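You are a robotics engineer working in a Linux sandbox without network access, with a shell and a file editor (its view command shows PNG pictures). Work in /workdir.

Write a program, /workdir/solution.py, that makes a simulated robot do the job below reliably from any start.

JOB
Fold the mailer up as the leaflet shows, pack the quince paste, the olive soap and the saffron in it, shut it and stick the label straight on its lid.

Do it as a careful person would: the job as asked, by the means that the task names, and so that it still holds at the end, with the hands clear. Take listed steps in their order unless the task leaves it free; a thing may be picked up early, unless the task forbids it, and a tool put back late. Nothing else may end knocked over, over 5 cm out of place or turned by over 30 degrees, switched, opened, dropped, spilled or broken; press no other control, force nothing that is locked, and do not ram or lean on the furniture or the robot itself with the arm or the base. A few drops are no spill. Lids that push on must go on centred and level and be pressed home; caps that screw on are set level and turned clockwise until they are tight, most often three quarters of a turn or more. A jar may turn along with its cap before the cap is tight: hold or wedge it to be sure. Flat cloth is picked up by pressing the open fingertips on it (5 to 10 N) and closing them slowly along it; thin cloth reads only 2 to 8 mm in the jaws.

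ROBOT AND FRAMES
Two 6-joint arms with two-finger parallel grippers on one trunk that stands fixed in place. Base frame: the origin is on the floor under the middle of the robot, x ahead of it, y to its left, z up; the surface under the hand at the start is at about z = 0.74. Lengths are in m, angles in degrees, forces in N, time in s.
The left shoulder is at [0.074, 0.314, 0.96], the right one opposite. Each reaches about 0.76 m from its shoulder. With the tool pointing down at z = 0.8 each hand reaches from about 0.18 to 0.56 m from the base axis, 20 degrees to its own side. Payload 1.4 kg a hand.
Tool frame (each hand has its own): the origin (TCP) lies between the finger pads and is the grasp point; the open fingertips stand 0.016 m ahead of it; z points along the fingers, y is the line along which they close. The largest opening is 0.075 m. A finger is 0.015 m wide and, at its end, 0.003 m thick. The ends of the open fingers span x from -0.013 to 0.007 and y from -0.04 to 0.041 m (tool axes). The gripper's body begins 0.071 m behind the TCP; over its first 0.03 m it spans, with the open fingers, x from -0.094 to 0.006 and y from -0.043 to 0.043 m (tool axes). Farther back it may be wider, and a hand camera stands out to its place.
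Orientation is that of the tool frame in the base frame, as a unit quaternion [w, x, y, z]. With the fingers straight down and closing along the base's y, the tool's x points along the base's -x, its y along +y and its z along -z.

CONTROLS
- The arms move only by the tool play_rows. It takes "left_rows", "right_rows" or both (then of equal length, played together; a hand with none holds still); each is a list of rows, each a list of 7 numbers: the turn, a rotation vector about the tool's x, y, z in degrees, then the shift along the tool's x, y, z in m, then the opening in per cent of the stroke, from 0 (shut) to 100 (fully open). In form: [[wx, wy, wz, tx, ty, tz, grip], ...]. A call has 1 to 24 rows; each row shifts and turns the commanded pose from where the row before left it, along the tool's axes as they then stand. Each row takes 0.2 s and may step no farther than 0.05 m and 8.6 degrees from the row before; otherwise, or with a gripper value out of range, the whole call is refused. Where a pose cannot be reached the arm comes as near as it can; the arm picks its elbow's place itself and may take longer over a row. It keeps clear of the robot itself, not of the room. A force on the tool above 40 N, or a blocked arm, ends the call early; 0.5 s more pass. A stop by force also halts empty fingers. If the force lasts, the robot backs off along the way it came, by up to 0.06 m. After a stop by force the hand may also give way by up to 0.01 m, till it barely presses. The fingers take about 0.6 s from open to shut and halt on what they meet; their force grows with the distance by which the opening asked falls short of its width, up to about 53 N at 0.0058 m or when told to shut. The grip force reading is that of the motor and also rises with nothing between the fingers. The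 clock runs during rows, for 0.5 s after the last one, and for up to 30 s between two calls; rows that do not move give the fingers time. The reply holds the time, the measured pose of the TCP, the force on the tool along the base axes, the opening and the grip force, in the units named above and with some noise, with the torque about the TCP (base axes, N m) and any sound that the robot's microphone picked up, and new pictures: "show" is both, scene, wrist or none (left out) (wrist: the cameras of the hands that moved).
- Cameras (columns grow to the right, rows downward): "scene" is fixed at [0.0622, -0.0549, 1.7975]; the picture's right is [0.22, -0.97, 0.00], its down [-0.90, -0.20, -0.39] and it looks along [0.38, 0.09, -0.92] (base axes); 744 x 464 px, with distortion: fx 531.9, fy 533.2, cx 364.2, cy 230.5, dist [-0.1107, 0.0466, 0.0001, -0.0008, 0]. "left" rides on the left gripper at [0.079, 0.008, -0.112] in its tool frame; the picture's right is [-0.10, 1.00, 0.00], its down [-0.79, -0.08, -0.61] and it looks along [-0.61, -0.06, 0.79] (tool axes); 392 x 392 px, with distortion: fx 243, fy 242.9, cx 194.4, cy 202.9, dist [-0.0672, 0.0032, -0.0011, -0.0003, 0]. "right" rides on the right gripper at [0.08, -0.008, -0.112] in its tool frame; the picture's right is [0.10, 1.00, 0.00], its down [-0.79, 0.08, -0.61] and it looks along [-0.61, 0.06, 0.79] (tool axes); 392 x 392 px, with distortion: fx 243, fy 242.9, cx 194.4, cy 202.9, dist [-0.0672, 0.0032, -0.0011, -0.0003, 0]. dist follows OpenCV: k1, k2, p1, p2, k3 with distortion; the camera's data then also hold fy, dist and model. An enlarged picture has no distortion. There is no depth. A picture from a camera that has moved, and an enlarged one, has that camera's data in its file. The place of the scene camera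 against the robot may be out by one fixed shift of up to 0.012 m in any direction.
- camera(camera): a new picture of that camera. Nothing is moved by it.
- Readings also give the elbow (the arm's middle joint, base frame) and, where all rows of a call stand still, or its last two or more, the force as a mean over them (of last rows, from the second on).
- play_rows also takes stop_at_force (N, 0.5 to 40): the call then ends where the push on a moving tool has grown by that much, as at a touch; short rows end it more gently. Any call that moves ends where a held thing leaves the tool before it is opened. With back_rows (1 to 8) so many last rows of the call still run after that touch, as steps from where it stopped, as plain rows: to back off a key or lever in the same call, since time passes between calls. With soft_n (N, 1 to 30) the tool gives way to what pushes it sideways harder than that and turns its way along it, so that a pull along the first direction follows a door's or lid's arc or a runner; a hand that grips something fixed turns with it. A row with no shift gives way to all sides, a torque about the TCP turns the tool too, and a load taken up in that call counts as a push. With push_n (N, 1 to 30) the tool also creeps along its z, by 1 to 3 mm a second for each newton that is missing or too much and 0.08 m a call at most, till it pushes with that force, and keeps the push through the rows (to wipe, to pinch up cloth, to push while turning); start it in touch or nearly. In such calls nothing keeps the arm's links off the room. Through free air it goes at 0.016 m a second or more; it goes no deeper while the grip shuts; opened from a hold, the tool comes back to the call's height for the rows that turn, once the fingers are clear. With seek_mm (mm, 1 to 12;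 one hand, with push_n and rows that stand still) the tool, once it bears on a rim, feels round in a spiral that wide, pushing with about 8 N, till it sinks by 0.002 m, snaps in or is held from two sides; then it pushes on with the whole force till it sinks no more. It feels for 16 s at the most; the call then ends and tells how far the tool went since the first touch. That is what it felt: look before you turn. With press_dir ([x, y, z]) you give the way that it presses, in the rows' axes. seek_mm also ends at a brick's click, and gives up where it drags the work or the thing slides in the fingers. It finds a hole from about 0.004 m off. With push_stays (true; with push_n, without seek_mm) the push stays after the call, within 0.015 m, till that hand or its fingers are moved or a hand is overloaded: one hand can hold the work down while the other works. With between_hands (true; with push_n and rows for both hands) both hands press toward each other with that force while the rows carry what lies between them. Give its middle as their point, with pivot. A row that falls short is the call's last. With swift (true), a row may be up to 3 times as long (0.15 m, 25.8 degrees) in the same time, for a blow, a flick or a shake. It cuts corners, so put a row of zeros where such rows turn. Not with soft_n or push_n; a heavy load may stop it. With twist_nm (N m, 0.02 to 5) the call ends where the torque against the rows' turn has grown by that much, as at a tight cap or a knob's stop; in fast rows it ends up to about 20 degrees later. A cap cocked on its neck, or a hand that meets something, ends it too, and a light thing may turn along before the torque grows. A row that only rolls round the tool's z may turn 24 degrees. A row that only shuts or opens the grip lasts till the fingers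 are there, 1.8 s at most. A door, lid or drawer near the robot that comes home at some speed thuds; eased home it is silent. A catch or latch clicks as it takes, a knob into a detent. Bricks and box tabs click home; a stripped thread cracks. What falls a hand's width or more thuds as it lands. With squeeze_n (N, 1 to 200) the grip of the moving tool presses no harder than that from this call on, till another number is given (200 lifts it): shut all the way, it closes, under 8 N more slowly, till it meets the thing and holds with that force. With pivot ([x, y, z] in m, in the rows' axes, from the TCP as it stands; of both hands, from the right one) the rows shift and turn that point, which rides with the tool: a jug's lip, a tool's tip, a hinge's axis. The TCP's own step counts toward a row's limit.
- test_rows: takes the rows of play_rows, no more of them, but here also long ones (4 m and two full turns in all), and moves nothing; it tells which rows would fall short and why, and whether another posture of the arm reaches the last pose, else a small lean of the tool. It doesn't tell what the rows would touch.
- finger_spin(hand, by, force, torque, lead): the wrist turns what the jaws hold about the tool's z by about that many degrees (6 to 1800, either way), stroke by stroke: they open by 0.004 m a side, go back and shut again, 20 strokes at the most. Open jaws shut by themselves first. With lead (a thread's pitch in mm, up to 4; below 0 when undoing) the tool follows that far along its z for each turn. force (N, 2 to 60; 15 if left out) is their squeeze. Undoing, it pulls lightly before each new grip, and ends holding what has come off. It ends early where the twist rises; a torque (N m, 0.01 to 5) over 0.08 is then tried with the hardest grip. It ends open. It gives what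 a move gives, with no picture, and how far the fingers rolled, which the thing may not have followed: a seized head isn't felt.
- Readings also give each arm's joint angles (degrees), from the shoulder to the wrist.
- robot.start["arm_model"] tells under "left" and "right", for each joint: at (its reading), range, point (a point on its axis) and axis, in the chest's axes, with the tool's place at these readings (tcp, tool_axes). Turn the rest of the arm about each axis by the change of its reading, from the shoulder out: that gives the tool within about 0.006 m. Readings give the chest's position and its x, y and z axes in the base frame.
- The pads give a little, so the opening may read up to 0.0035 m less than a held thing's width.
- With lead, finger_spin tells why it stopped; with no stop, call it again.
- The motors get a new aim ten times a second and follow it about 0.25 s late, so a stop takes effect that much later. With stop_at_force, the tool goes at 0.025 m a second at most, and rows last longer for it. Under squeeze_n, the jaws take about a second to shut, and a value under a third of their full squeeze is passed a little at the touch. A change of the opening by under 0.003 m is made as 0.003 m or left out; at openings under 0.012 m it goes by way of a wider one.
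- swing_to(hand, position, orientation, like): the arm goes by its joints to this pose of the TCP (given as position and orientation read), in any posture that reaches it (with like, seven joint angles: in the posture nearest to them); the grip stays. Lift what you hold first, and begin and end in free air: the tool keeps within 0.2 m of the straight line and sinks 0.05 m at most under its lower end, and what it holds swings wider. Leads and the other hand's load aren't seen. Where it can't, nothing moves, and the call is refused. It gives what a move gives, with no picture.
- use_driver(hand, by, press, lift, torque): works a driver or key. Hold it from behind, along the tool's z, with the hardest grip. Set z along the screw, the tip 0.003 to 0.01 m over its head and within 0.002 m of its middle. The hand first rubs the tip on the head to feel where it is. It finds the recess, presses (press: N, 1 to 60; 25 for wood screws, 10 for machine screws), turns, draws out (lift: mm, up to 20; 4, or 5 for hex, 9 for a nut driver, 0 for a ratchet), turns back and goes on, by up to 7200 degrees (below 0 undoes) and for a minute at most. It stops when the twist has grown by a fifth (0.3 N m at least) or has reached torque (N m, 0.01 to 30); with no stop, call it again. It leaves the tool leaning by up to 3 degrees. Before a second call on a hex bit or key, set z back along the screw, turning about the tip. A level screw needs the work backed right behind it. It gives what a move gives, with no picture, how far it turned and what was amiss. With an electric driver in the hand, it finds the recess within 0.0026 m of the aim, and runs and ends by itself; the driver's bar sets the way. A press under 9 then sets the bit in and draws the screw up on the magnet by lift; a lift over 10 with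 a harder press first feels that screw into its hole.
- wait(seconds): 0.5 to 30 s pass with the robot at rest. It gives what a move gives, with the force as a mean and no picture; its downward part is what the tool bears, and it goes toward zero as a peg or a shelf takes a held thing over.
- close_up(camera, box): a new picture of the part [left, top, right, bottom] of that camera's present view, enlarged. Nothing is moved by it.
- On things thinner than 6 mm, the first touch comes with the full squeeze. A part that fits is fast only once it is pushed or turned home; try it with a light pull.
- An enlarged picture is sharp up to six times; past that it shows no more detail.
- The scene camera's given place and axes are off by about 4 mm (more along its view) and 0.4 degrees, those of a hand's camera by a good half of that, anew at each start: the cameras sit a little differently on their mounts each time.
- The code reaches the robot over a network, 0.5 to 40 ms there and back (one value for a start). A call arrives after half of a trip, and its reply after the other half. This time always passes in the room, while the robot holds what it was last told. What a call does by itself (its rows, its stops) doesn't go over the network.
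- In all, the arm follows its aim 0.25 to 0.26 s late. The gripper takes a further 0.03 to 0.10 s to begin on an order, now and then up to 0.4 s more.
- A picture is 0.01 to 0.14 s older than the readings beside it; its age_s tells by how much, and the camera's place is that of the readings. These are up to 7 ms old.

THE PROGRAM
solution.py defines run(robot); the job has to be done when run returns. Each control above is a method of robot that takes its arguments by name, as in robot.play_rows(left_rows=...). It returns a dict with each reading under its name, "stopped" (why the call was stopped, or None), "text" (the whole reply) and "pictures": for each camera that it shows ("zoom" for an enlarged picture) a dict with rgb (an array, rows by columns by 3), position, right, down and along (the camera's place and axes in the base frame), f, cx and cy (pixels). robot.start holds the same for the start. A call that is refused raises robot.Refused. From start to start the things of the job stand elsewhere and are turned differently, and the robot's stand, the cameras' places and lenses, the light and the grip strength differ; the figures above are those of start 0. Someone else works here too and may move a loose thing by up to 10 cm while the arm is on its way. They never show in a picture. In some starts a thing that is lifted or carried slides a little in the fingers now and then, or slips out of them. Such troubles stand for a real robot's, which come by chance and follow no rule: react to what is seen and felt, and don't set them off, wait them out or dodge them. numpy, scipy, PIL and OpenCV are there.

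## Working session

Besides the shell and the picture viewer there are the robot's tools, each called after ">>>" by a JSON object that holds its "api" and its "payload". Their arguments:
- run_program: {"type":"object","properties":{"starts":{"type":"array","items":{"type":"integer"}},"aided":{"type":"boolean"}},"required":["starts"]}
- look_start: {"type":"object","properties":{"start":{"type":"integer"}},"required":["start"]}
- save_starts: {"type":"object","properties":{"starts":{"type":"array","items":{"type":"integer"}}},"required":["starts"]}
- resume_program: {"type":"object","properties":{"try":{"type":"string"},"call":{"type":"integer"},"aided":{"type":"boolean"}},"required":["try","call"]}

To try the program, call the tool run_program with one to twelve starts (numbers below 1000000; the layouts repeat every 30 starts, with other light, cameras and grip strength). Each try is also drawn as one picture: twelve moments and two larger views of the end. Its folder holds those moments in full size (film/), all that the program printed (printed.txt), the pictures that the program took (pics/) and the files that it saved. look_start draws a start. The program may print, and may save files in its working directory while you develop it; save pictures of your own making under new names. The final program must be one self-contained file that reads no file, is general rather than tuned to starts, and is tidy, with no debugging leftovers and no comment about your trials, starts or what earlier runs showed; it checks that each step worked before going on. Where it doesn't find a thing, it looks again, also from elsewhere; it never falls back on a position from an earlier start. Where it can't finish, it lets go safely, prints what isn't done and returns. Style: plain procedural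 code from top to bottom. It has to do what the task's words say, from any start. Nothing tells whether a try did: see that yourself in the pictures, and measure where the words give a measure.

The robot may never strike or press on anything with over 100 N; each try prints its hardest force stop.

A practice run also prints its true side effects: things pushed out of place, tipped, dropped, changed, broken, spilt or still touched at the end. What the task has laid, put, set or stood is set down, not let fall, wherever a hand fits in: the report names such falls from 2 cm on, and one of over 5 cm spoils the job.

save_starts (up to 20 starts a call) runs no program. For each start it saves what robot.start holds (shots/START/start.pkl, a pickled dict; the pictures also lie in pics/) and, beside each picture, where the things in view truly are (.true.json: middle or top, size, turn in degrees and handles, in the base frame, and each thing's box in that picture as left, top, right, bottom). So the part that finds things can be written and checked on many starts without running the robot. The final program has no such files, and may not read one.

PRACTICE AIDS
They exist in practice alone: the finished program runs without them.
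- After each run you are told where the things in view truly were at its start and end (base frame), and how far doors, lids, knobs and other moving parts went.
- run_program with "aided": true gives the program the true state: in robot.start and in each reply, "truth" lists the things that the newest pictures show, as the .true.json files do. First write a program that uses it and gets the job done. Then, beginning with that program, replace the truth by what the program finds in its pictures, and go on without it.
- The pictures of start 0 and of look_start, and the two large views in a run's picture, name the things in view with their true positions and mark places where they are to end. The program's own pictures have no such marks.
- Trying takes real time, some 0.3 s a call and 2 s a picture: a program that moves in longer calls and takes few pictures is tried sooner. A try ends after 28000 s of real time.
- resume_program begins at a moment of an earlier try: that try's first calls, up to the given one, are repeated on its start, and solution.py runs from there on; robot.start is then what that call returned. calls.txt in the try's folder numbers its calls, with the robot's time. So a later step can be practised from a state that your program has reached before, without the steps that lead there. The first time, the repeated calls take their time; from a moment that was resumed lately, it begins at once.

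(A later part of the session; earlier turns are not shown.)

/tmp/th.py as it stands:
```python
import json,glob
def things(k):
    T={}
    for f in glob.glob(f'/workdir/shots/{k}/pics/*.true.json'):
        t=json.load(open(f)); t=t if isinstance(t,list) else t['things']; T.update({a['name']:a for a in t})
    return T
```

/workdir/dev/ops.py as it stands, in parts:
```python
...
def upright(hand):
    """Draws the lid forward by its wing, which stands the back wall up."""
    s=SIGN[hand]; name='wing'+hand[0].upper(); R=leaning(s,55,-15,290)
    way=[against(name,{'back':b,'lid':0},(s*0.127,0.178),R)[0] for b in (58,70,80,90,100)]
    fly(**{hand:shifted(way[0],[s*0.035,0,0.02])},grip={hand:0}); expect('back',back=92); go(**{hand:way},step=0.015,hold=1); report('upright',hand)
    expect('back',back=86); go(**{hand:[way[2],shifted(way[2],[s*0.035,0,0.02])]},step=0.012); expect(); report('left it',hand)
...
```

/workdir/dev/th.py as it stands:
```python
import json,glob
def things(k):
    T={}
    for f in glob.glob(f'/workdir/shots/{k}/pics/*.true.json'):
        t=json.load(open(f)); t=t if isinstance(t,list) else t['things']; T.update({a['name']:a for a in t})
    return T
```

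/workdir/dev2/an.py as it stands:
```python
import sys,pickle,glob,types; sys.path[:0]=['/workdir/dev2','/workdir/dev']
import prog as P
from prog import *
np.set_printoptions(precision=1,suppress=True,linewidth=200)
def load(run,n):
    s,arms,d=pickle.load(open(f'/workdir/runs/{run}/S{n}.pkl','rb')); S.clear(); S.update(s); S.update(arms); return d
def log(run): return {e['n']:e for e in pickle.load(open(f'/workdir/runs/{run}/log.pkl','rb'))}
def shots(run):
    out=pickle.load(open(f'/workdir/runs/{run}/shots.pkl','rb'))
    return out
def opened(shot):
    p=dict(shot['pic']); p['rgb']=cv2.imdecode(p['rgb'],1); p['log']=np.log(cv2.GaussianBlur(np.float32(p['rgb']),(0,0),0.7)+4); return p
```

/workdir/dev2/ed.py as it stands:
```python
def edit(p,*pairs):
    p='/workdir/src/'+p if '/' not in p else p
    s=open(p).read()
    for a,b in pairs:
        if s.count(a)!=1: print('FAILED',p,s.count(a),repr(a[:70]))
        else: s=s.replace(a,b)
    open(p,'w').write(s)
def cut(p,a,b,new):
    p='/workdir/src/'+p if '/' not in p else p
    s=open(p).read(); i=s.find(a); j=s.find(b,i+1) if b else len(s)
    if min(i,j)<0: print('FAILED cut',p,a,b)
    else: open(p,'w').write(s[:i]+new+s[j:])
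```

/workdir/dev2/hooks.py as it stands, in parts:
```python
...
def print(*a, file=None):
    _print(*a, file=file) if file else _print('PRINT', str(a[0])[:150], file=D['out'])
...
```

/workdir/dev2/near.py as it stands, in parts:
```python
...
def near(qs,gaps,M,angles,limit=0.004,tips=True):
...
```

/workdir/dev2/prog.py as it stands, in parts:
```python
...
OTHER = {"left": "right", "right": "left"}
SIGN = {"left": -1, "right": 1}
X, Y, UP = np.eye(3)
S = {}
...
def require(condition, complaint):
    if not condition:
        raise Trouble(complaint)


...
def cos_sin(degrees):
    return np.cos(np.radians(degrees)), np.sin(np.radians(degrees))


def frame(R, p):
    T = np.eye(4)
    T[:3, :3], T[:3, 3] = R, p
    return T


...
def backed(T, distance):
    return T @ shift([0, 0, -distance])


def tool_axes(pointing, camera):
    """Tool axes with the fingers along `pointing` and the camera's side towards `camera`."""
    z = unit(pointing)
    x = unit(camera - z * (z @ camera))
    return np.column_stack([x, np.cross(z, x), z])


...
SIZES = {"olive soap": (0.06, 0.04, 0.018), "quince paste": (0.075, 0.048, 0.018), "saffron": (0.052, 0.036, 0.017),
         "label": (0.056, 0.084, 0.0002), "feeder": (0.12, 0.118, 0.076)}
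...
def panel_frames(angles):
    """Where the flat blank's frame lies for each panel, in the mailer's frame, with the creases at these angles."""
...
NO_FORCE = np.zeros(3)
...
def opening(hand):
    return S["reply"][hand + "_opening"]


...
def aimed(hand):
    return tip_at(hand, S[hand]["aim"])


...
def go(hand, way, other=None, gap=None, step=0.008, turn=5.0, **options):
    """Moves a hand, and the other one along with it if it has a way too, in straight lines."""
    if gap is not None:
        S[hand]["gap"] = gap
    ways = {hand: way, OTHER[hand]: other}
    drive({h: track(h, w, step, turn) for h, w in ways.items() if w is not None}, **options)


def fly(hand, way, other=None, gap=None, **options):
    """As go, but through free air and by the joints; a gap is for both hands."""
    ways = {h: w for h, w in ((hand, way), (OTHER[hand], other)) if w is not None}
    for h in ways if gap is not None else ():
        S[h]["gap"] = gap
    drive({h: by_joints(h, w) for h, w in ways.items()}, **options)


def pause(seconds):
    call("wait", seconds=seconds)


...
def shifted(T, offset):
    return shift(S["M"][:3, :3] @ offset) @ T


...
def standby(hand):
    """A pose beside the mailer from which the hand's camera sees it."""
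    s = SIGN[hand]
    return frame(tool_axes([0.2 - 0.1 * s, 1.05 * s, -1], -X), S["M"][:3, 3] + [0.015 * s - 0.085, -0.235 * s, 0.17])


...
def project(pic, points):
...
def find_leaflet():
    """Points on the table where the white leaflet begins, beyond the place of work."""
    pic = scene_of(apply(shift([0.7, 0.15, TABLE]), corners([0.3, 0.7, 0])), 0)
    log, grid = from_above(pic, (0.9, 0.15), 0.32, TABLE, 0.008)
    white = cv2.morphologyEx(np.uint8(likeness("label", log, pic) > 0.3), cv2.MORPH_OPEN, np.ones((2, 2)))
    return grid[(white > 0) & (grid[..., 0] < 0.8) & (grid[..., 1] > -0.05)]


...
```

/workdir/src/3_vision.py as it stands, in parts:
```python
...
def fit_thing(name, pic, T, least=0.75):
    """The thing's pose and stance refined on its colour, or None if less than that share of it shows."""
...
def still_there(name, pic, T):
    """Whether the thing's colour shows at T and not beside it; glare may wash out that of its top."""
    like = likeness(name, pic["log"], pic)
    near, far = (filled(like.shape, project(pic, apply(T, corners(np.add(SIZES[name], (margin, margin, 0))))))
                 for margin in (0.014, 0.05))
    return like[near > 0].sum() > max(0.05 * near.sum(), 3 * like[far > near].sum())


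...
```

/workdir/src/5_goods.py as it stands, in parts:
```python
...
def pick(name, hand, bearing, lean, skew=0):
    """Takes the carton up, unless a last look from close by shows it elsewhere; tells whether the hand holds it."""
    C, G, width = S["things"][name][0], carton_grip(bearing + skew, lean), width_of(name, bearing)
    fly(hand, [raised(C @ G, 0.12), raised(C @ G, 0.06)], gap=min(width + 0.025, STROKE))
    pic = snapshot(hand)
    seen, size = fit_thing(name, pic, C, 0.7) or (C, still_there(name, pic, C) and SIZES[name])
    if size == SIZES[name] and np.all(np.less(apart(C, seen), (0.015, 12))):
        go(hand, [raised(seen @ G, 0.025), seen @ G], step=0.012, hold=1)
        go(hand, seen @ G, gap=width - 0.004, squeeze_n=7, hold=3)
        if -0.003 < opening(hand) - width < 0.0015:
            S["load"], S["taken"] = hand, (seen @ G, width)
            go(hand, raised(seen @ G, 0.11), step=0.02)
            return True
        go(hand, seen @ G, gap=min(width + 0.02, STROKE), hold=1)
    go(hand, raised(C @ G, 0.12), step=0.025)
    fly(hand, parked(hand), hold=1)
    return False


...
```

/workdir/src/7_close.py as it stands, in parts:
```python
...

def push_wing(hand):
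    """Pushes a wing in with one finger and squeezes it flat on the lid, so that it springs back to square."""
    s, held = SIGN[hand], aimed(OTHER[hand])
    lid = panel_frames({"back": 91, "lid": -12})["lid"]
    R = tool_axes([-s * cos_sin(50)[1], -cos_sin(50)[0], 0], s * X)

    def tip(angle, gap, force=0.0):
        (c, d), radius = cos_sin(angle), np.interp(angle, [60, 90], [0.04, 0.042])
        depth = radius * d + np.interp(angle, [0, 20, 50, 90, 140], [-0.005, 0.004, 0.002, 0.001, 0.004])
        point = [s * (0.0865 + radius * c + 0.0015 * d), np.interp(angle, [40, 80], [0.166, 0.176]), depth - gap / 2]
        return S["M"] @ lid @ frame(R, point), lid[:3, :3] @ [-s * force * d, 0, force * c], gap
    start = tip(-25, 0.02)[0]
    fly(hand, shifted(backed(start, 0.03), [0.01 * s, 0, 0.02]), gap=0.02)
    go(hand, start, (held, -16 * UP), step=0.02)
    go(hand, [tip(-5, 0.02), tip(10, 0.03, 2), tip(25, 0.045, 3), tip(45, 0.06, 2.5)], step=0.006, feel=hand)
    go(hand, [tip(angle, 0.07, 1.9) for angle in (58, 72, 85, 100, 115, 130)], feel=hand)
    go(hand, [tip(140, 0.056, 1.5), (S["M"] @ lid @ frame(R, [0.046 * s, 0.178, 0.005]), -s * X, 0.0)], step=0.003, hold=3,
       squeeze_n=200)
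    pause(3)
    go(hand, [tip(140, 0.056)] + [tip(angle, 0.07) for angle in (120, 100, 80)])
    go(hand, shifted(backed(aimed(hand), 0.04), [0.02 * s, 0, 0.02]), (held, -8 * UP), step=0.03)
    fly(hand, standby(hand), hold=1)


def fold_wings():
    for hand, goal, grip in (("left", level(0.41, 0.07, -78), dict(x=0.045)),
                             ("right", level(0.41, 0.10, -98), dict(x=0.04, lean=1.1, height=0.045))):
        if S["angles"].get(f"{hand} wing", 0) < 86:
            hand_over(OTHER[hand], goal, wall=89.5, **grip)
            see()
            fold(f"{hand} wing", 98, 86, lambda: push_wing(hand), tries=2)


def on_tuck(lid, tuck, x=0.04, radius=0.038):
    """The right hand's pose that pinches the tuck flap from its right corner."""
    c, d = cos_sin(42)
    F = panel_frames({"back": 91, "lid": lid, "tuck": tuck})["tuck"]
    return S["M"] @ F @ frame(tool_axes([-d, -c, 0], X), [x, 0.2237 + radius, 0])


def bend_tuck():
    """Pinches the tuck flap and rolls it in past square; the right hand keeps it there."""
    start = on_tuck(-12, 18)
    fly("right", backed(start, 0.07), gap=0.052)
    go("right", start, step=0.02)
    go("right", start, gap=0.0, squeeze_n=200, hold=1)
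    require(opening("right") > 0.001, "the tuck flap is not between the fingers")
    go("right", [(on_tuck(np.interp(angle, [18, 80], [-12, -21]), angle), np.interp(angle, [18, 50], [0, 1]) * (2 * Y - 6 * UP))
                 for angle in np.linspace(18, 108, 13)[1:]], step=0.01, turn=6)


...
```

```bash
cd /workdir; ls runs | tail -15; grep -nE "push_wing|FAIL|TROUBLE|see @" runs/097_start34/log.txt | tail -22 | cut -c1-260; echo; /tmp/g 097_start34 844 880 's/ (LFE|LBE|RFE|RBE|LO|RO|LT|RT|LI|RI|fr)[-0-9]+//g' 200
```

```text
096_start3
096_start6
096_start7
097_start30
097_start31
097_start34
097_start35
097_start38
097_start39
097_start42
097_start43
097_start44
097_start46
097_start47
097_start48
105:.push_wing(right) @844-871 912s M(407,103,-98.3) t0 mine[-1.0,0.5,0.1] ba91 fr90 LBE90 LFE90 LI99 LO90 LT80 LW100 li3 RBE90 RFE90 RI99 RO90 RT81 RW8 tu15
106:.see @874 rs [-0.7,0.4,-0.3]->[-0.2,-1.4,-0.3] m0.02 *RW10/8
107:.push_wing(right) @874-901 941s M(407,103,-98.3) t0 mine[-0.2,-1.4,-0.3] ba91 fr90 LBE90 LFE90 LI99 LO90 LT80 LW100 li4 RBE90 RFE90 RI99 RO90 RT81 RW10 tu16
108:.see @904 rs [-0.8,-1.4,-0.3]->[0.0,-1.2,-0.7] m0.01 *RW10/10
109:FAIL the right wing doesn't stay folded ['fold_wings:1781', 'fold:1424'] @904
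112:.see @928 lrs [0.0,-1.2,-0.7]->[0.4,-2.5,0.2] m0.02 *li6/4 *tu15/16 *LW102/100 *RW12/10
113:..see @935 lrs [0.4,-2.5,0.2]->[0.3,-2.1,-0.2] m0.02 
117:.see @946 rs [2.7,-3.2,-0.6]->[0.5,-1.7,-0.5] m0.02 
118:.push_wing(right) @946-973 1020s M(410,101,-97.3) t0 mine[-0.5,-1.9,-0.5] ba91 fr90 LBE90 LFE90 LI99 LO90 LT80 LW99 li5 RBE90 RFE90 RI99 RO90 RT81 RW10 tu16
119:.see @976 rs [-0.7,-1.6,-0.6]->[0.6,-2.1,-0.8] m0.02 *RW11/10
120:.push_wing(right) @976-1003 1048s M(409,101,-97.3) t0 mine[0.4,-1.1,-0.8] ba91 fr90 LBE90 LFE90 LI99 LO90 LT80 LW99 li5 RBE90 RFE90 RI99 RO90 RT81 RW10 tu16
121:.see @1006 rs [0.9,-0.7,-0.7]->[0.2,-1.2,-0.8] m0.02 *RW11/10
122:FAIL the right wing doesn't stay folded ['fold_wings:1781', 'fold:1424'] @1006
125:.see @1030 lrs [0.2,-1.2,-0.8]->[0.1,-2.0,-0.4] m0.02 *li7/5 *tu16/16 *LW100/99 *RW12/10
126:..see @1037 lrs [0.1,-2.0,-0.4]->[0.0,-1.8,-0.5] m0.01 
130:.see @1048 rs [1.7,-2.7,-1.0]->[0.2,-2.0,-0.7] m0.01 
131:.push_wing(right) @1048-1075 1127s M(410,101,-98.3) t0 mine[-0.8,-2.1,0.3] ba91 fr90 LBE90 LFE90 LI99 LO90 LT80 LW99 li5 RBE90 RFE90 RI99 RO90 RT81 RW10 tu16
132:.see @1078 rs [0.3,-2.1,0.3]->[-0.3,-1.4,-0.2] m0.02 *RW11/10
133:.push_wing(right) @1078-1105 1156s M(410,101,-98.3) t0 mine[-0.3,-1.4,-0.2] ba91 fr90 LBE90 LFE90 LI99 LO90 LT80 LW99 li6 RBE90 RFE90 RI99 RO90 RT81 RW10 tu16
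134:.see @1108 rs [-0.3,-2.4,-0.3]->[0.9,-1.5,0.0] m0.02 *RW12/10
135:FAIL the right wing doesn't stay folded ['fold_wings:1781', 'fold:1424'] @1108
138:TROUBLE gave up []

846 push_wing:1763 |r p[157,95,141] e[2,-2,-3] F[1,0,0] g20 |M(409,103,-97.3) t0 ba89 LW100 li-3 tu14
848 push_wing:1764 |l p[-37,-55,42] e[-1,-4,-3] F[1,1,16] g3/50 |r p[125,91,101] e[3,-2,-4] F[1,1,2] g20 |M(409,103,-97.3) t0 ba89 LW100 li-3 tu14
850 push_wing:1765 |r p[129,79,104] e[3,-1,-4] F[-1,6,0] g20 |M(409,103,-97.3) t0 ba89 LW100 li-3 tu14
852 push_wing:1765 |r p[125,62,107] e[0,-5,-3] F[1,4,-1] g38 |M(409,103,-97.3) t1 ba89 LW100 li-3 RW14 tu14
854 push_wing:1765 |r p[116,65,114] e[0,4,1] F[2,4,-1] g60 |M(409,103,-97.3) t1 ba89 LW100 li-3 RW21 tu14
856 push_wing:1766 |r p[104,68,119] e[3,10,-1] F[3,1,-1] g70 |M(409,103,-97.3) t1 ba89 LW100 li-3 RW23 tu14
858 push_wing:1766 |r p[92,69,122] e[6,13,-1] F[8,-1,1] g70 |M(409,103,-97.3) t1 ba89 LW100 li12 RW21 tu14
860 push_wing:1766 |r p[65,70,127] e[-5,11,5] F[4,-1,1] g70 |M(408,103,-97.3) t1 ba89 LW100 li16 RW9 tu14
862 push_wing:1766 |r p[60,69,125] e[-1,6,4] F[3,1,1] g70 |M(408,104,-97.3) t1 ba89 LW100 li16 RW9 tu14
864 push_wing:1767 |r p[44,57,122] e[-2,-2,-2] F[3,-3,0] g0/38 |M(408,104,-97.3) t0 ba89 LW100 li4 RW9 tu15
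867 push_wing:1770 |r p[90,70,127] e[-5,13,4] F[-3,4,0] g70 |M(408,103,-98.3) t1 ba89 LW100 li13 RW10 tu15
869 push_wing:1771 |l p[-37,-56,42] e[-1,-5,-3] F[-1,0,3] g3/50 |r p[146,60,165] e[0,-2,-2] F[-2,0,-3] g71 |M(407,103,-98.3) t0 ba91 LW100 li3 RW8 tu15
871 push_wing:1772 |r p[244,-42,168] e[2,-6,-2] F[-1,3,0] g71 |M(407,103,-98.3) t0 ba91 LW100 li3 RW8 tu15
876 push_wing:1763 |r p[157,96,141] e[2,0,-3] F[-1,1,0] g20 |M(407,103,-98.3) t0 ba91 LW100 li3 RW8 tu15
878 push_wing:1764 |l p[-36,-55,42] e[0,-5,-3] F[0,1,16] g3/51 |r p[124,91,101] e[2,-2,-5] F[0,0,1] g20 |M(407,103,-98.3) t0 ba91 LW100 li3 RW8 tu15
880 push_wing:1765 |r p[129,79,103] e[2,-1,-4] F[-2,5,-1] g20 |M(407,103,-98.3) t0 ba91 LW100 li3 RW8 tu15
```

```bash
cd /workdir; grep -E "push_wing|bend_tuck" runs/097_start*/log.txt | sed -E 's/ (LFE|LBE|RFE|RBE|LO|RO|LT|RT|LI|RI|fr)[-0-9]+//g; s/runs.097_//; s/.log.txt//' | cut -c1-170
```

```text
start30:.push_wing(left) @792-819 835s M(405,67,-78.4) t0 mine[-0.9,1.4,0.0] ba90 LW100 li-11 tu7
start30:.push_wing(right) @846-873 892s M(401,101,-98.4) t0 mine[-0.0,1.0,0.5] ba90 LW100 li-11 RW100 tu6
start30:.bend_tuck() @881-889 916s M(405,103,-89.4) t0 mine[0.5,0.8,-0.4] ba90 LW100 li-10 RW100 tu102
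start31:.push_wing(left) @826-853 885s M(403,70,-77.6) t0 mine[-0.2,-2.0,-0.5] ba90 LW99 li-13 tu7
start31:.push_wing(right) @880-907 942s M(408,104,-98.6) t0 mine[0.6,-1.3,-0.0] ba90 LW99 li-12 RW100 tu7
start31:.bend_tuck() @915-923 966s M(407,104,-88.6) t0 mine[-0.8,-1.7,-0.6] ba90 LW99 li-13 RW100 tu104
start34:.push_wing(left) @790-817 855s M(402,66,-78.3) t0 mine[0.6,-1.5,-0.3] ba89 LW100 li-3 tu6
start34:.push_wing(right) @844-871 912s M(407,103,-98.3) t0 mine[-1.0,0.5,0.1] ba91 LW100 li3 RW8 tu15
start34:.push_wing(right) @874-901 941s M(407,103,-98.3) t0 mine[-0.2,-1.4,-0.3] ba91 LW100 li4 RW10 tu16
start34:.push_wing(right) @946-973 1020s M(410,101,-97.3) t0 mine[-0.5,-1.9,-0.5] ba91 LW99 li5 RW10 tu16
start34:.push_wing(right) @976-1003 1048s M(409,101,-97.3) t0 mine[0.4,-1.1,-0.8] ba91 LW99 li5 RW10 tu16
start34:.push_wing(right) @1048-1075 1127s M(410,101,-98.3) t0 mine[-0.8,-2.1,0.3] ba91 LW99 li5 RW10 tu16
start34:.push_wing(right) @1078-1105 1156s M(410,101,-98.3) t0 mine[-0.3,-1.4,-0.2] ba91 LW99 li6 RW10 tu16
start35:.push_wing(left) @800-827 846s M(404,69,-77.8) t0 mine[0.1,-0.3,-0.4] ba90 LW100 li-12 tu7
start35:.push_wing(right) @854-881 903s M(403,100,-97.8) t0 mine[1.3,-0.5,-0.2] ba90 LW100 li-11 RW100 tu7
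start35:  !! 897 bend_tuck:1798 stopped in row 24 (right hand): the arm was blocked; the commanded pose is now the measured one  
start35:.bend_tuck() @889-901 930s M(411,102,-89.8) t0 mine[0.3,-4.2,-0.1] ba90 LW100 li-12 RW100 tu101
start39:.push_wing(left) @830-857 887s M(404,67,-77.5) t0 mine[0.2,-2.5,-0.8] ba89 LW100 li-2 tu6
start39:.push_wing(right) @884-911 944s M(406,104,-98.5) t0 mine[1.5,-0.0,0.1] ba91 LW100 li2 RW8 tu16
start39:.push_wing(right) @914-941 973s M(406,104,-98.5) t0 mine[1.7,-0.3,-0.1] ba91 LW100 li3 RW9 tu16
start39:.push_wing(right) @986-1013 1053s M(408,104,-97.5) t0 mine[1.8,-2.4,-0.3] ba91 LW99 li4 RW10 tu16
start39:.push_wing(right) @1016-1043 1081s M(407,104,-97.5) t0 mine[3.1,-1.3,-0.7] ba91 LW99 li4 RW10 tu16
start39:.push_wing(right) @1088-1115 1159s M(408,102,-97.5) t0 mine[1.7,-1.6,-0.1] ba91 LW99 li5 RW10 tu17
start39:.push_wing(right) @1118-1145 1188s M(408,102,-97.5) t0 mine[1.7,-1.8,-0.6] ba91 LW99 li5 RW11 tu17
start42:.push_wing(left) @798-825 851s M(405,65,-77.6) t0 mine[-3.2,-0.1,-0.5] ba90 LW100 li-12 tu7
start42:.push_wing(right) @852-879 908s M(404,99,-97.6) t0 mine[-1.6,-0.5,-0.5] ba90 LW100 li-11 RW100 tu8
start42:.bend_tuck() @887-895 932s M(406,100,-88.6) t0 mine[-2.2,-0.1,-1.0] ba90 LW100 li-8 RW100 tu100
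start43:.push_wing(left) @822-849 881s M(405,66,-77.5) t0 mine[-1.0,0.6,-0.4] ba90 LW100 li-12 tu8
start43:.push_wing(right) @876-903 938s M(409,104,-97.5) t0 mine[0.6,-1.2,-0.1] ba90 LW100 li-12 RW100 tu7
start43:.bend_tuck() @911-919 962s M(408,101,-89.5) t0 mine[-0.2,-0.2,-0.0] ba90 LW100 li-12 RW100 tu102
start44:.push_wing(left) @888-915 938s M(403,65,-78.8) t0 mine[-0.5,1.2,0.5] ba90 LW100 li-12 tu7
start44:.push_wing(right) @942-969 994s M(403,102,-97.8) t0 mine[-0.4,-0.1,-0.1] ba90 LW100 li-12 RW100 tu7
start44:.bend_tuck() @977-985 1018s M(404,102,-89.8) t0 mine[0.7,0.4,0.2] ba90 LW100 li-11 RW100 tu100
start47:.push_wing(left) @854-881 891s M(405,66,-78.3) t0 mine[-1.4,-1.5,0.2] ba90 LW100 li-12 tu7
start47:.push_wing(right) @908-935 948s M(406,101,-98.3) t0 mine[1.0,-2.0,0.6] ba91 LW100 li-12 RW100 tu7
start47:.bend_tuck() @943-951 972s M(408,106,-89.3) t0 mine[0.1,-1.9,0.6] ba90 LW100 li-17 RW100 tu106
start48:.push_wing(left) @819-846 853s M(403,67,-77.5) t0 mine[-0.1,-0.8,-0.8] ba90 LW100 li-11 tu8
start48:.push_wing(right) @873-900 910s M(407,103,-97.5) t0 mine[0.3,-0.3,-0.6] ba90 LW100 li-11 RW100 tu6
start48:.bend_tuck() @908-916 934s M(408,102,-88.5) t0 mine[0.1,-1.0,-1.0] ba90 LW100 li-10 RW100 tu102
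```

```bash
cd /workdir; cat > /tmp/a.py <<'E'
import pickle,glob
for d in sorted(glob.glob('runs/097_*')):
    L=pickle.load(open(d+'/log.pkl','rb')); last=None; out=[]
    for e in L:
        f=e['fn'][-1] if e['fn'] else ''
        f=next((x for x in e['fn'] if x in('push_wing','bend_tuck')),None)
        if f and f!=last: out.append(f"{f[:4]} li{e['mine']['lid']:.0f}/{e['angles'].get('lid',99):.0f} tu{e['mine']['tuck']:.0f}/{e['angles'].get('tuck',99):.0f} ba{e['angles'].get('back',99):.0f}")
        last=f
    print(d[-7:],' | '.join(out[:3]))
E
python3 /tmp/a.py; cat dev2/near.py | head -40; cat dev2/fake.py | head -30
```

```text
start30 push li-10/-11 tu14/15 ba89 | push li-9/-10 tu11/14 ba90 | bend li-9/-10 tu12/14 ba90
start31 push li-14/-14 tu17/18 ba90 | push li-11/-13 tu13/15 ba90 | bend li-10/-12 tu12/15 ba90
start34 push li-4/-3 tu20/19 ba89 | push li-5/-3 tu18/14 ba89 | push li5/3 tu18/15 ba91
start35 push li-13/-14 tu12/14 ba90 | push li-10/-11 tu11/13 ba90 | bend li-10/-11 tu11/13 ba90
start38 
start39 push li-2/-1 tu20/19 ba89 | push li-2/-2 tu15/15 ba89 | push li5/2 tu15/16 ba91
start42 push li-13/-14 tu13/14 ba90 | push li-10/-12 tu12/14 ba90 | bend li-9/-11 tu13/15 ba90
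start43 push li-15/-14 tu13/14 ba90 | push li-12/-12 tu11/13 ba90 | bend li-12/-12 tu12/14 ba90
start44 push li-14/-14 tu14/16 ba89 | push li-11/-12 tu13/15 ba90 | bend li-11/-12 tu14/16 ba90
start46 
start47 push li-13/-14 tu12/14 ba90 | push li-11/-12 tu12/13 ba90 | bend li-12/-12 tu16/13 ba90
start48 push li-13/-12 tu12/14 ba90 | push li-10/-11 tu13/14 ba90 | bend li-10/-11 tu13/14 ba90
"""near.py RUN first last [limit mm]: near misses of the arms at the measured poses of a run"""
import sys; sys.path[:0]=['/workdir/dev2']
from an import *
from scipy.spatial import ConvexHull
import re as _re
src=open('/workdir/dev/view.py').read()
exec(src[src.index('def _box'):src.index('def card_pts')].replace("    if S.get('load',{}).get(hand) is not None: out['load']=apply(T,S['load'][hand])\n",""))
FLAT={}
for k,p in PANELS.items():
    poly=np.array(p[3],np.float32); lo,hi=poly.min(0),poly.max(0)
    FLAT[k]=np.array([(x,y,0) for x in np.linspace(lo[0],hi[0],int((hi[0]-lo[0])/.003)+2) for y in np.linspace(lo[1],hi[1],int((hi[1]-lo[1])/.003)+2) if cv2.pointPolygonTest(poly,(x,y),True)>=-5e-4])
def sdist(v,pts):
    e=ConvexHull(v).equations
    return (pts@e[:,:3].T+e[:,3]).max(1).min()
def short(k): return ''.join(w[0] for w in k.split()).upper() if ' ' in k else k
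def near(qs,gaps,M,angles,limit=0.004,tips=True):
    F=panel_frames(angles); C={k:apply(M@F[k],g) for k,g in FLAT.items()}; out=[]; parts={}
    for h,q in qs.items():
        parts[h]={n:v+S[h]['errors'][6:9]+SINK for n,v in arm_parts(h,q,gaps[h]).items()}
        for n,v in parts[h].items():
            if n[:3]=='tip' and not tips: continue
            if n[:3]!='tip' and v[:,2].min()-TABLE<limit: out.append(f"{h[0]}.{n}/table {1e3*(v[:,2].min()-TABLE):.0f}")
            for k,g in C.items():
                if np.linalg.norm(g.mean(0)-v.mean(0))<0.35 and (d:=sdist(v,g)-0.0015)<limit: out.append(f"{h[0]}.{n}/{short(k)} {d*1e3:.0f}")
    if len(qs)==2:
        for n,v in parts['left'].items():
            for m,w in parts['right'].items():
                if np.linalg.norm(v.mean(0)-w.mean(0))<0.3 and (d:=max(sdist(v,surface(w,.01)),sdist(w,surface(v,.01))))<limit+0.006: out.append(f"l.{n}/r.{m} {d*1e3:.0f}")
    return out
def last_state(run):
    return load(run,max(int(f.split('/S')[-1][:-4]) for f in glob.glob(f'/workdir/runs/{run}/S*.pkl')))
if __name__=='__main__':
    run=sys.argv[1]; last_state(run)
    for n,e in log(run).items():
        if int(sys.argv[2])<=n<=int(sys.argv[3]) and e['fn'][-1]!='pause':
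            M=level(*e['true'][:2,3],yaw_of(e['true']))
            print(n,*near(e['q'],e['gap'],M,e['angles'],float(sys.argv[4])/1e3 if sys.argv[4:] else 0.004),sep=', ')
"""A robot without physics or pictures, to try the planning."""
import sys,types,pickle,json,glob,time,traceback; sys.path[:0]=['/workdir/dev2','/workdir/dev']
import prog as P
from prog import *
from th import things
W={}
def fake_call(name,**kw):
    if name=='test_rows': return dict(text='ok')
    r=dict(S['reply']); r.update(text='heard: click',stopped=None); S['clicks']+=1
    if name=='play_rows':
        W['t']+=0.2*len(kw.get('left_rows') or kw['right_rows'])+0.5; W['calls']+=1
        for h in HANDS:
            if h+'_rows' in kw:
                q=S[h]['aim']; q=q-S[h]['errors'][:6]-FLEX*torques(h,q,S[h]['push'],1.0); a=np.zeros(7); a[JOINTS]=q; r[h+'_joint angles']=a
                T=chain(h,q)[0]; x,y,z,w=Rotation.from_matrix(T[:3,:3]).as_quat(); r[h+'_position']=T[:3,3]; r[h+'_orientation']=[w,x,y,z]
                r[h+'_opening']=max(0.002,S[h]['gap']+(0.004 if kw.get('squeeze_n')==7 else 0))
    if name=='wait': W['t']+=kw['seconds']
    S['reply']=r; return r
P.call=fake_call
def true(name):
    t=W['things'][name]; return level(*t['centre'][:2],t['yaw'],TABLE+CARD/2 if name=='mailer' else P.HEIGHTS[name])
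def setup(k,errors=0):
    st=pickle.load(open(f'/workdir/shots/{k%30}/start.pkl','rb'))
    begin(types.SimpleNamespace(start=st,Refused=KeyError)); W.update(t=0,calls=0,things=things(k%30),k=k)
    W['at']={n:true(n) for n in ('mailer','label',*CARTONS) if n in W['things']}
    S['M']=W['at']['mailer']
    rng=np.random.default_rng(k); k%=30
    for h in HANDS: S[h]['errors'][:9]=errors*rng.uniform(-1,1,9)*np.r_[[1]*6,.006,.005,.003]; start_afresh(h)
def find(name):
    S['things'][name]=W['at'][name],SIZES[name]
```

```bash
cd /workdir; cat > /tmp/e.py <<'E'
import sys; sys.path.insert(0,'/workdir/dev2')
from ed import *
edit('3_vision.py',
 ("    return like[near > 0].sum() > max(0.05 * near.sum(), 3 * like[far > near].sum())",
  "    return bool(like[near > 0].sum() > max(0.05 * near.sum(), 3 * like[far > near].sum()))"))
edit('5_goods.py',
 ("""    seen, size = fit_thing(name, pic, C, 0.7) or (C, still_there(name, pic, C) and SIZES[name])
""","""    seen, size = fit_thing(name, pic, C, 0.7) or (C, SIZES[name] if still_there(name, pic, C) else None)
"""))
cut('7_close.py','def push_wing(hand):','def fold_wings():','''def lid_frame(panel, **angles):
    """Where the flat blank's frame lies for the lid or a flap of it, the back wall being upright."""
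    return S["M"] @ panel_frames({**S["angles"], "back": 91, **angles})[panel]


def wing_axes(hand):
    s, (c, d) = SIGN[hand], cos_sin(50)
    return tool_axes([-s * d, -c, 0], s * X)


def break_wing(hand):
    """Pinches a wing and rolls it in: while its crease is whole, a push would rather bend the lid."""
    wing = f"{hand} wing"

    def grip(angle):
        return lid_frame(wing, **{wing: angle}) @ frame(wing_axes(hand), [0.114 * SIGN[hand], 0.17, 0])
    start = S["angles"][wing]
    fly(hand, backed(grip(start), 0.06), gap=0.036)
    go(hand, grip(start), step=0.02)
    go(hand, grip(start), gap=0.0, squeeze_n=200, hold=1)
    require(opening(hand) > 0.001, f"the {wing} is not between the fingers")
    go(hand, [grip(angle) for angle in np.linspace(start, 72, 7)[1:]], turn=6, hold=3)
    go(hand, [grip(55), grip(38)], turn=7)
    go(hand, [(grip(38), NO_FORCE, 0.03)] * 2 + [backed(grip(38), 0.055)], step=0.02)


def push_wing(hand):
    """Pushes a wing in with one finger and squeezes it flat on the lid, so that it springs back to square."""
    s, held, lid, R = SIGN[hand], aimed(OTHER[hand]), lid_frame("lid"), wing_axes(hand)

    def tip(angle, gap, force=0.0):
        (c, d), radius = cos_sin(angle), np.interp(angle, [60, 90], [0.04, 0.042])
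        depth = radius * d + np.interp(angle, [0, 20, 50, 90, 140], [-0.005, 0.004, 0.002, 0.001, 0.004])
        point = [s * (0.0865 + radius * c + 0.0015 * d), np.interp(angle, [40, 80], [0.166, 0.176]), depth - gap / 2]
        return lid @ frame(R, point), S["M"][:3, :3].T @ lid[:3, :3] @ [-s * force * d, 0, force * c], gap
    if S["angles"][f"{hand} wing"] < 25:
        break_wing(hand)
    start = tip(0, 0.03)[0]
    fly(hand, shifted(backed(start, 0.03), [0.01 * s, 0, 0.02]), gap=0.03)
    go(hand, start, (held, -16 * UP), step=0.02)
    go(hand, [tip(25, 0.045), tip(45, 0.06, 1.2), *(tip(angle, 0.07, 1.9) for angle in (58, 72, 85, 100, 115, 130))],
       feel=hand)
    go(hand, [tip(140, 0.056, 1.5), (lid @ frame(R, [0.046 * s, 0.178, 0.005]), -s * X, 0.0)], step=0.003, hold=3,
       squeeze_n=200)
    pause(3)
    go(hand, [tip(140, 0.056)] + [tip(angle, 0.07) for angle in (120, 100, 80)])
    go(hand, shifted(backed(aimed(hand), 0.04), [0.02 * s, 0, 0.02]), (held, -8 * UP), step=0.03)
    fly(hand, standby(hand), hold=1)


''')
edit('7_close.py',
 ('''    F = panel_frames({"back": 91, "lid": lid, "tuck": tuck})["tuck"]
    return S["M"] @ F @ frame(''','''    return lid_frame("tuck", lid=lid, tuck=tuck) @ frame('''),
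 ('''    start = on_tuck(-12, 18)
''','''    lid, tuck = S["angles"]["lid"], S["angles"]["tuck"] + 3
    start = on_tuck(lid, tuck)
'''),
 ('''    go("right", [(on_tuck(np.interp(angle, [18, 80], [-12, -21]), angle), np.interp(angle, [18, 50], [0, 1]) * (2 * Y - 6 * UP))
                 for angle in np.linspace(18, 108, 13)[1:]], step=0.01, turn=6)
''','''    go("right", [(on_tuck(np.interp(t, [0, 0.7], [lid, -21]), tuck + t * (108 - tuck)), min(3 * t, 1) * (2 * Y - 6 * UP))
                 for t in np.linspace(0, 1, 13)[1:]], step=0.01, turn=6)
'''))
E
python3 /tmp/e.py; python3 dev2/build.py -; sed -n 30,80p dev2/fake.py; cat dev2/reach.py; python3 dev2/reach.py "range(30,50)" 4.5 1 2>&1 | tail -20
```

```text
    S['things'][name]=W['at'][name],SIZES[name]
    if name=='label': S['things']['feeder']=W['at'][name]@FEEDER,SIZES['feeder']
    return W['at'][name]
P.find=find; P.snapshot=lambda *a:None; P.fit_thing=lambda name,pic,T,least=0:(T,SIZES[name])
def see(creases={},**kw): S['angles'].update(creases)
def stowed(name,*a):
    _st(name,*a); W["at"][name]=S["things"][name][0]; return True
_st=P.stow; P.stow=stowed
P.say=lambda *a:0; P.off=lambda *a:0; P.true_pose=lambda *a:0; P.D={'truth':{'label':{'foot_top_z':0,'tilt':0}}}
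def label_near(L,least):
    W['ln']=W.get('ln',0)+1; return L if W['ln']>2 else None
P.label_near=label_near
P.see=see; P.find_blank=lambda:False
def scene_of(*a):
    p=dict(S['scene']); p['log']=np.log(cv2.GaussianBlur(np.float32(p['rgb']),(0,0),0.7)+4); return p
P.scene_of=scene_of
_wp=P.waiting_place
def wp(name,*a):
    C=_wp(name,*a); W['at'][name]=C; W.setdefault('moves',[]).append((name,a,C[:2,3].round(2).tolist())); return C
P.waiting_place=wp
_sh=P.shove
def sh(name):
    r=_sh(name); W.setdefault('moves',[]).append(('shove',name,r)); W['at'][name]=shift([0.05,0,0])@W['at'][name]; return r
P.shove=sh
_drag=P.drag
def drag(goal):
    _drag(goal); W['drags']=W.get('drags',0)+1; M=between(S['M'],goal,10)[7]; S['M']=level(*M[:2,3],yaw_of(M))
P.drag=drag
def sight(hand,views):
    W.setdefault('views',[]).append(int(sum(best_joints(hand,viewing(hand,apply(S['M'],0.03*Y),l,r))[1]<1 for l,r in views)))
P.sight=sight
if __name__=='__main__':
    a,b=int(sys.argv[2]),int(sys.argv[3])
    for k in eval(sys.argv[1]):
        W.clear(); t0=time.time()
        try:
            setup(k,float(sys.argv[4]) if sys.argv[4:] else 0)
            park(); [sight(h,VIEWS[:3]) for h in HANDS]; out=''
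            for step,_ in STEPS[a:b]:
                step(); out+=f" {W['t']:.0f}"
        except Exception as e:
            out+=f" {e!r} "+str([f"{f.name}:{f.lineno}" for f in traceback.extract_tb(e.__traceback__)][1:])
        print(k,out,'calls',W['calls'],'views',W.get('views'),'drags',W.get('drags'),W.get('moves'),f"cpu {time.time()-t0:.0f}",flush=True)
"""worst IK misses per call site under random arm errors and box poses: reach.py seeds errors"""
import sys; sys.path[:0]=['/workdir/dev2']
from fake import *
import fake, collections
R=collections.defaultdict(list); cur={}
rng=np.random.default_rng(int(sys.argv[3]) if sys.argv[3:] else 0)
def req(c,msg):
    if "can't reach" in msg:
        f=sys._getframe(1); miss=f.f_locals['miss']; hand=f.f_locals['hand']; q=f.f_locals['q' if f.f_code.co_name=='track' else 'goal']
        if miss>0.25:
            while f.f_code.co_name in('track','go','fly','by_joints','allowed','press','unpress','stand_by','park'): f=f.f_back
            lo,hi=limits(hand); js=''.join(f"{j}{'-+'[int(q[j]>=hi[j]-.01)]}" for j in range(6) if q[j]<=lo[j]+.01 or q[j]>=hi[j]-.01)
            k=(f.f_code.co_name,f.f_lineno,hand,js); cur[k]=max(cur.get(k,0),miss)
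            if miss>1 and cur[k]==miss: print(W['k'],k,np.round(q),np.round(S[hand]['aim']),np.round(S[hand]['errors'][:6]),np.round(S[hand]['errors'][6:9]*1000),f.f_locals.get('turn'),round(miss,1))
    elif not c: raise Trouble(msg)
P.require=req
def see(creases={}):
    S['angles'].update(creases)
    if S['held']: P.follow(); d=level(*rng.normal(0,.002,2),rng.normal(0,1),0)
    else: d=level(*rng.normal(0,.005,2),rng.normal(0,2),0)
    S['M']=S['M']@d
P.see=see
for k in eval(sys.argv[1]):
    W.clear(); cur.clear()
    try:
        setup(k,float(sys.argv[2])); park()
        for step,_ in STEPS[1:]:
            if step is P.lay_out: S['M']=level(0.41+rng.uniform(-.015,.015),0.1+rng.uniform(-.015,.015),rng.uniform(-7,7)); continue
            step()
    except Exception as e: print(k,repr(e),[f"{f.name}:{f.lineno}" for f in traceback.extract_tb(e.__traceback__)][1:])
    for key,v in cur.items(): R[key].append(v)
for key,v in sorted(R.items(),key=lambda kv:kv[0][1]):
    if max(v)>0.7: print(key,len(v),'over1:',sum(x>1 for x in v),'max %.1f'%max(v))
```

```bash
cd /workdir; cat dev2/an.py; cat > /tmp/v.py <<'E'
import sys; sys.path[:0]=['/workdir/dev2']
from an import *
import prog as P
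ims=[]
for run in ('097_start46','097_start42'):
    sh=[s for s in shots(run) if 'find_leaflet' in s['fn']][0]
    load(run,0) if False else None
    pic=opened(sh)
    P.scene_of=lambda *a: pic
    pts=P.find_leaflet()
    im=np.ascontiguousarray(pic['rgb'][...,::-1])
    for u,v in project(pic,pts) if len(pts) else []: cv2.circle(im,(int(u),int(v)),1,(0,0,255),-1)
    print(run,len(pts),pts[:,0].min() if len(pts) else None,im.shape)
    ims.append(im)
cv2.imwrite('/tmp/z.png',np.hstack(ims))
E
python3 /tmp/v.py
```

```text
import sys,pickle,glob,types; sys.path[:0]=['/workdir/dev2','/workdir/dev']
import prog as P
from prog import *
np.set_printoptions(precision=1,suppress=True,linewidth=200)
def load(run,n):
    s,arms,d=pickle.load(open(f'/workdir/runs/{run}/S{n}.pkl','rb')); S.clear(); S.update(s); S.update(arms); return d
def log(run): return {e['n']:e for e in pickle.load(open(f'/workdir/runs/{run}/log.pkl','rb'))}
def shots(run):
    out=pickle.load(open(f'/workdir/runs/{run}/shots.pkl','rb'))
    return out
def opened(shot):
    p=dict(shot['pic']); p['rgb']=cv2.imdecode(p['rgb'],1); p['log']=np.log(cv2.GaussianBlur(np.float32(p['rgb']),(0,0),0.7)+4); return p
097_start46 357 0.5800000000000001 (462, 744, 3)
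097_start42 0 None (462, 744, 3)
```

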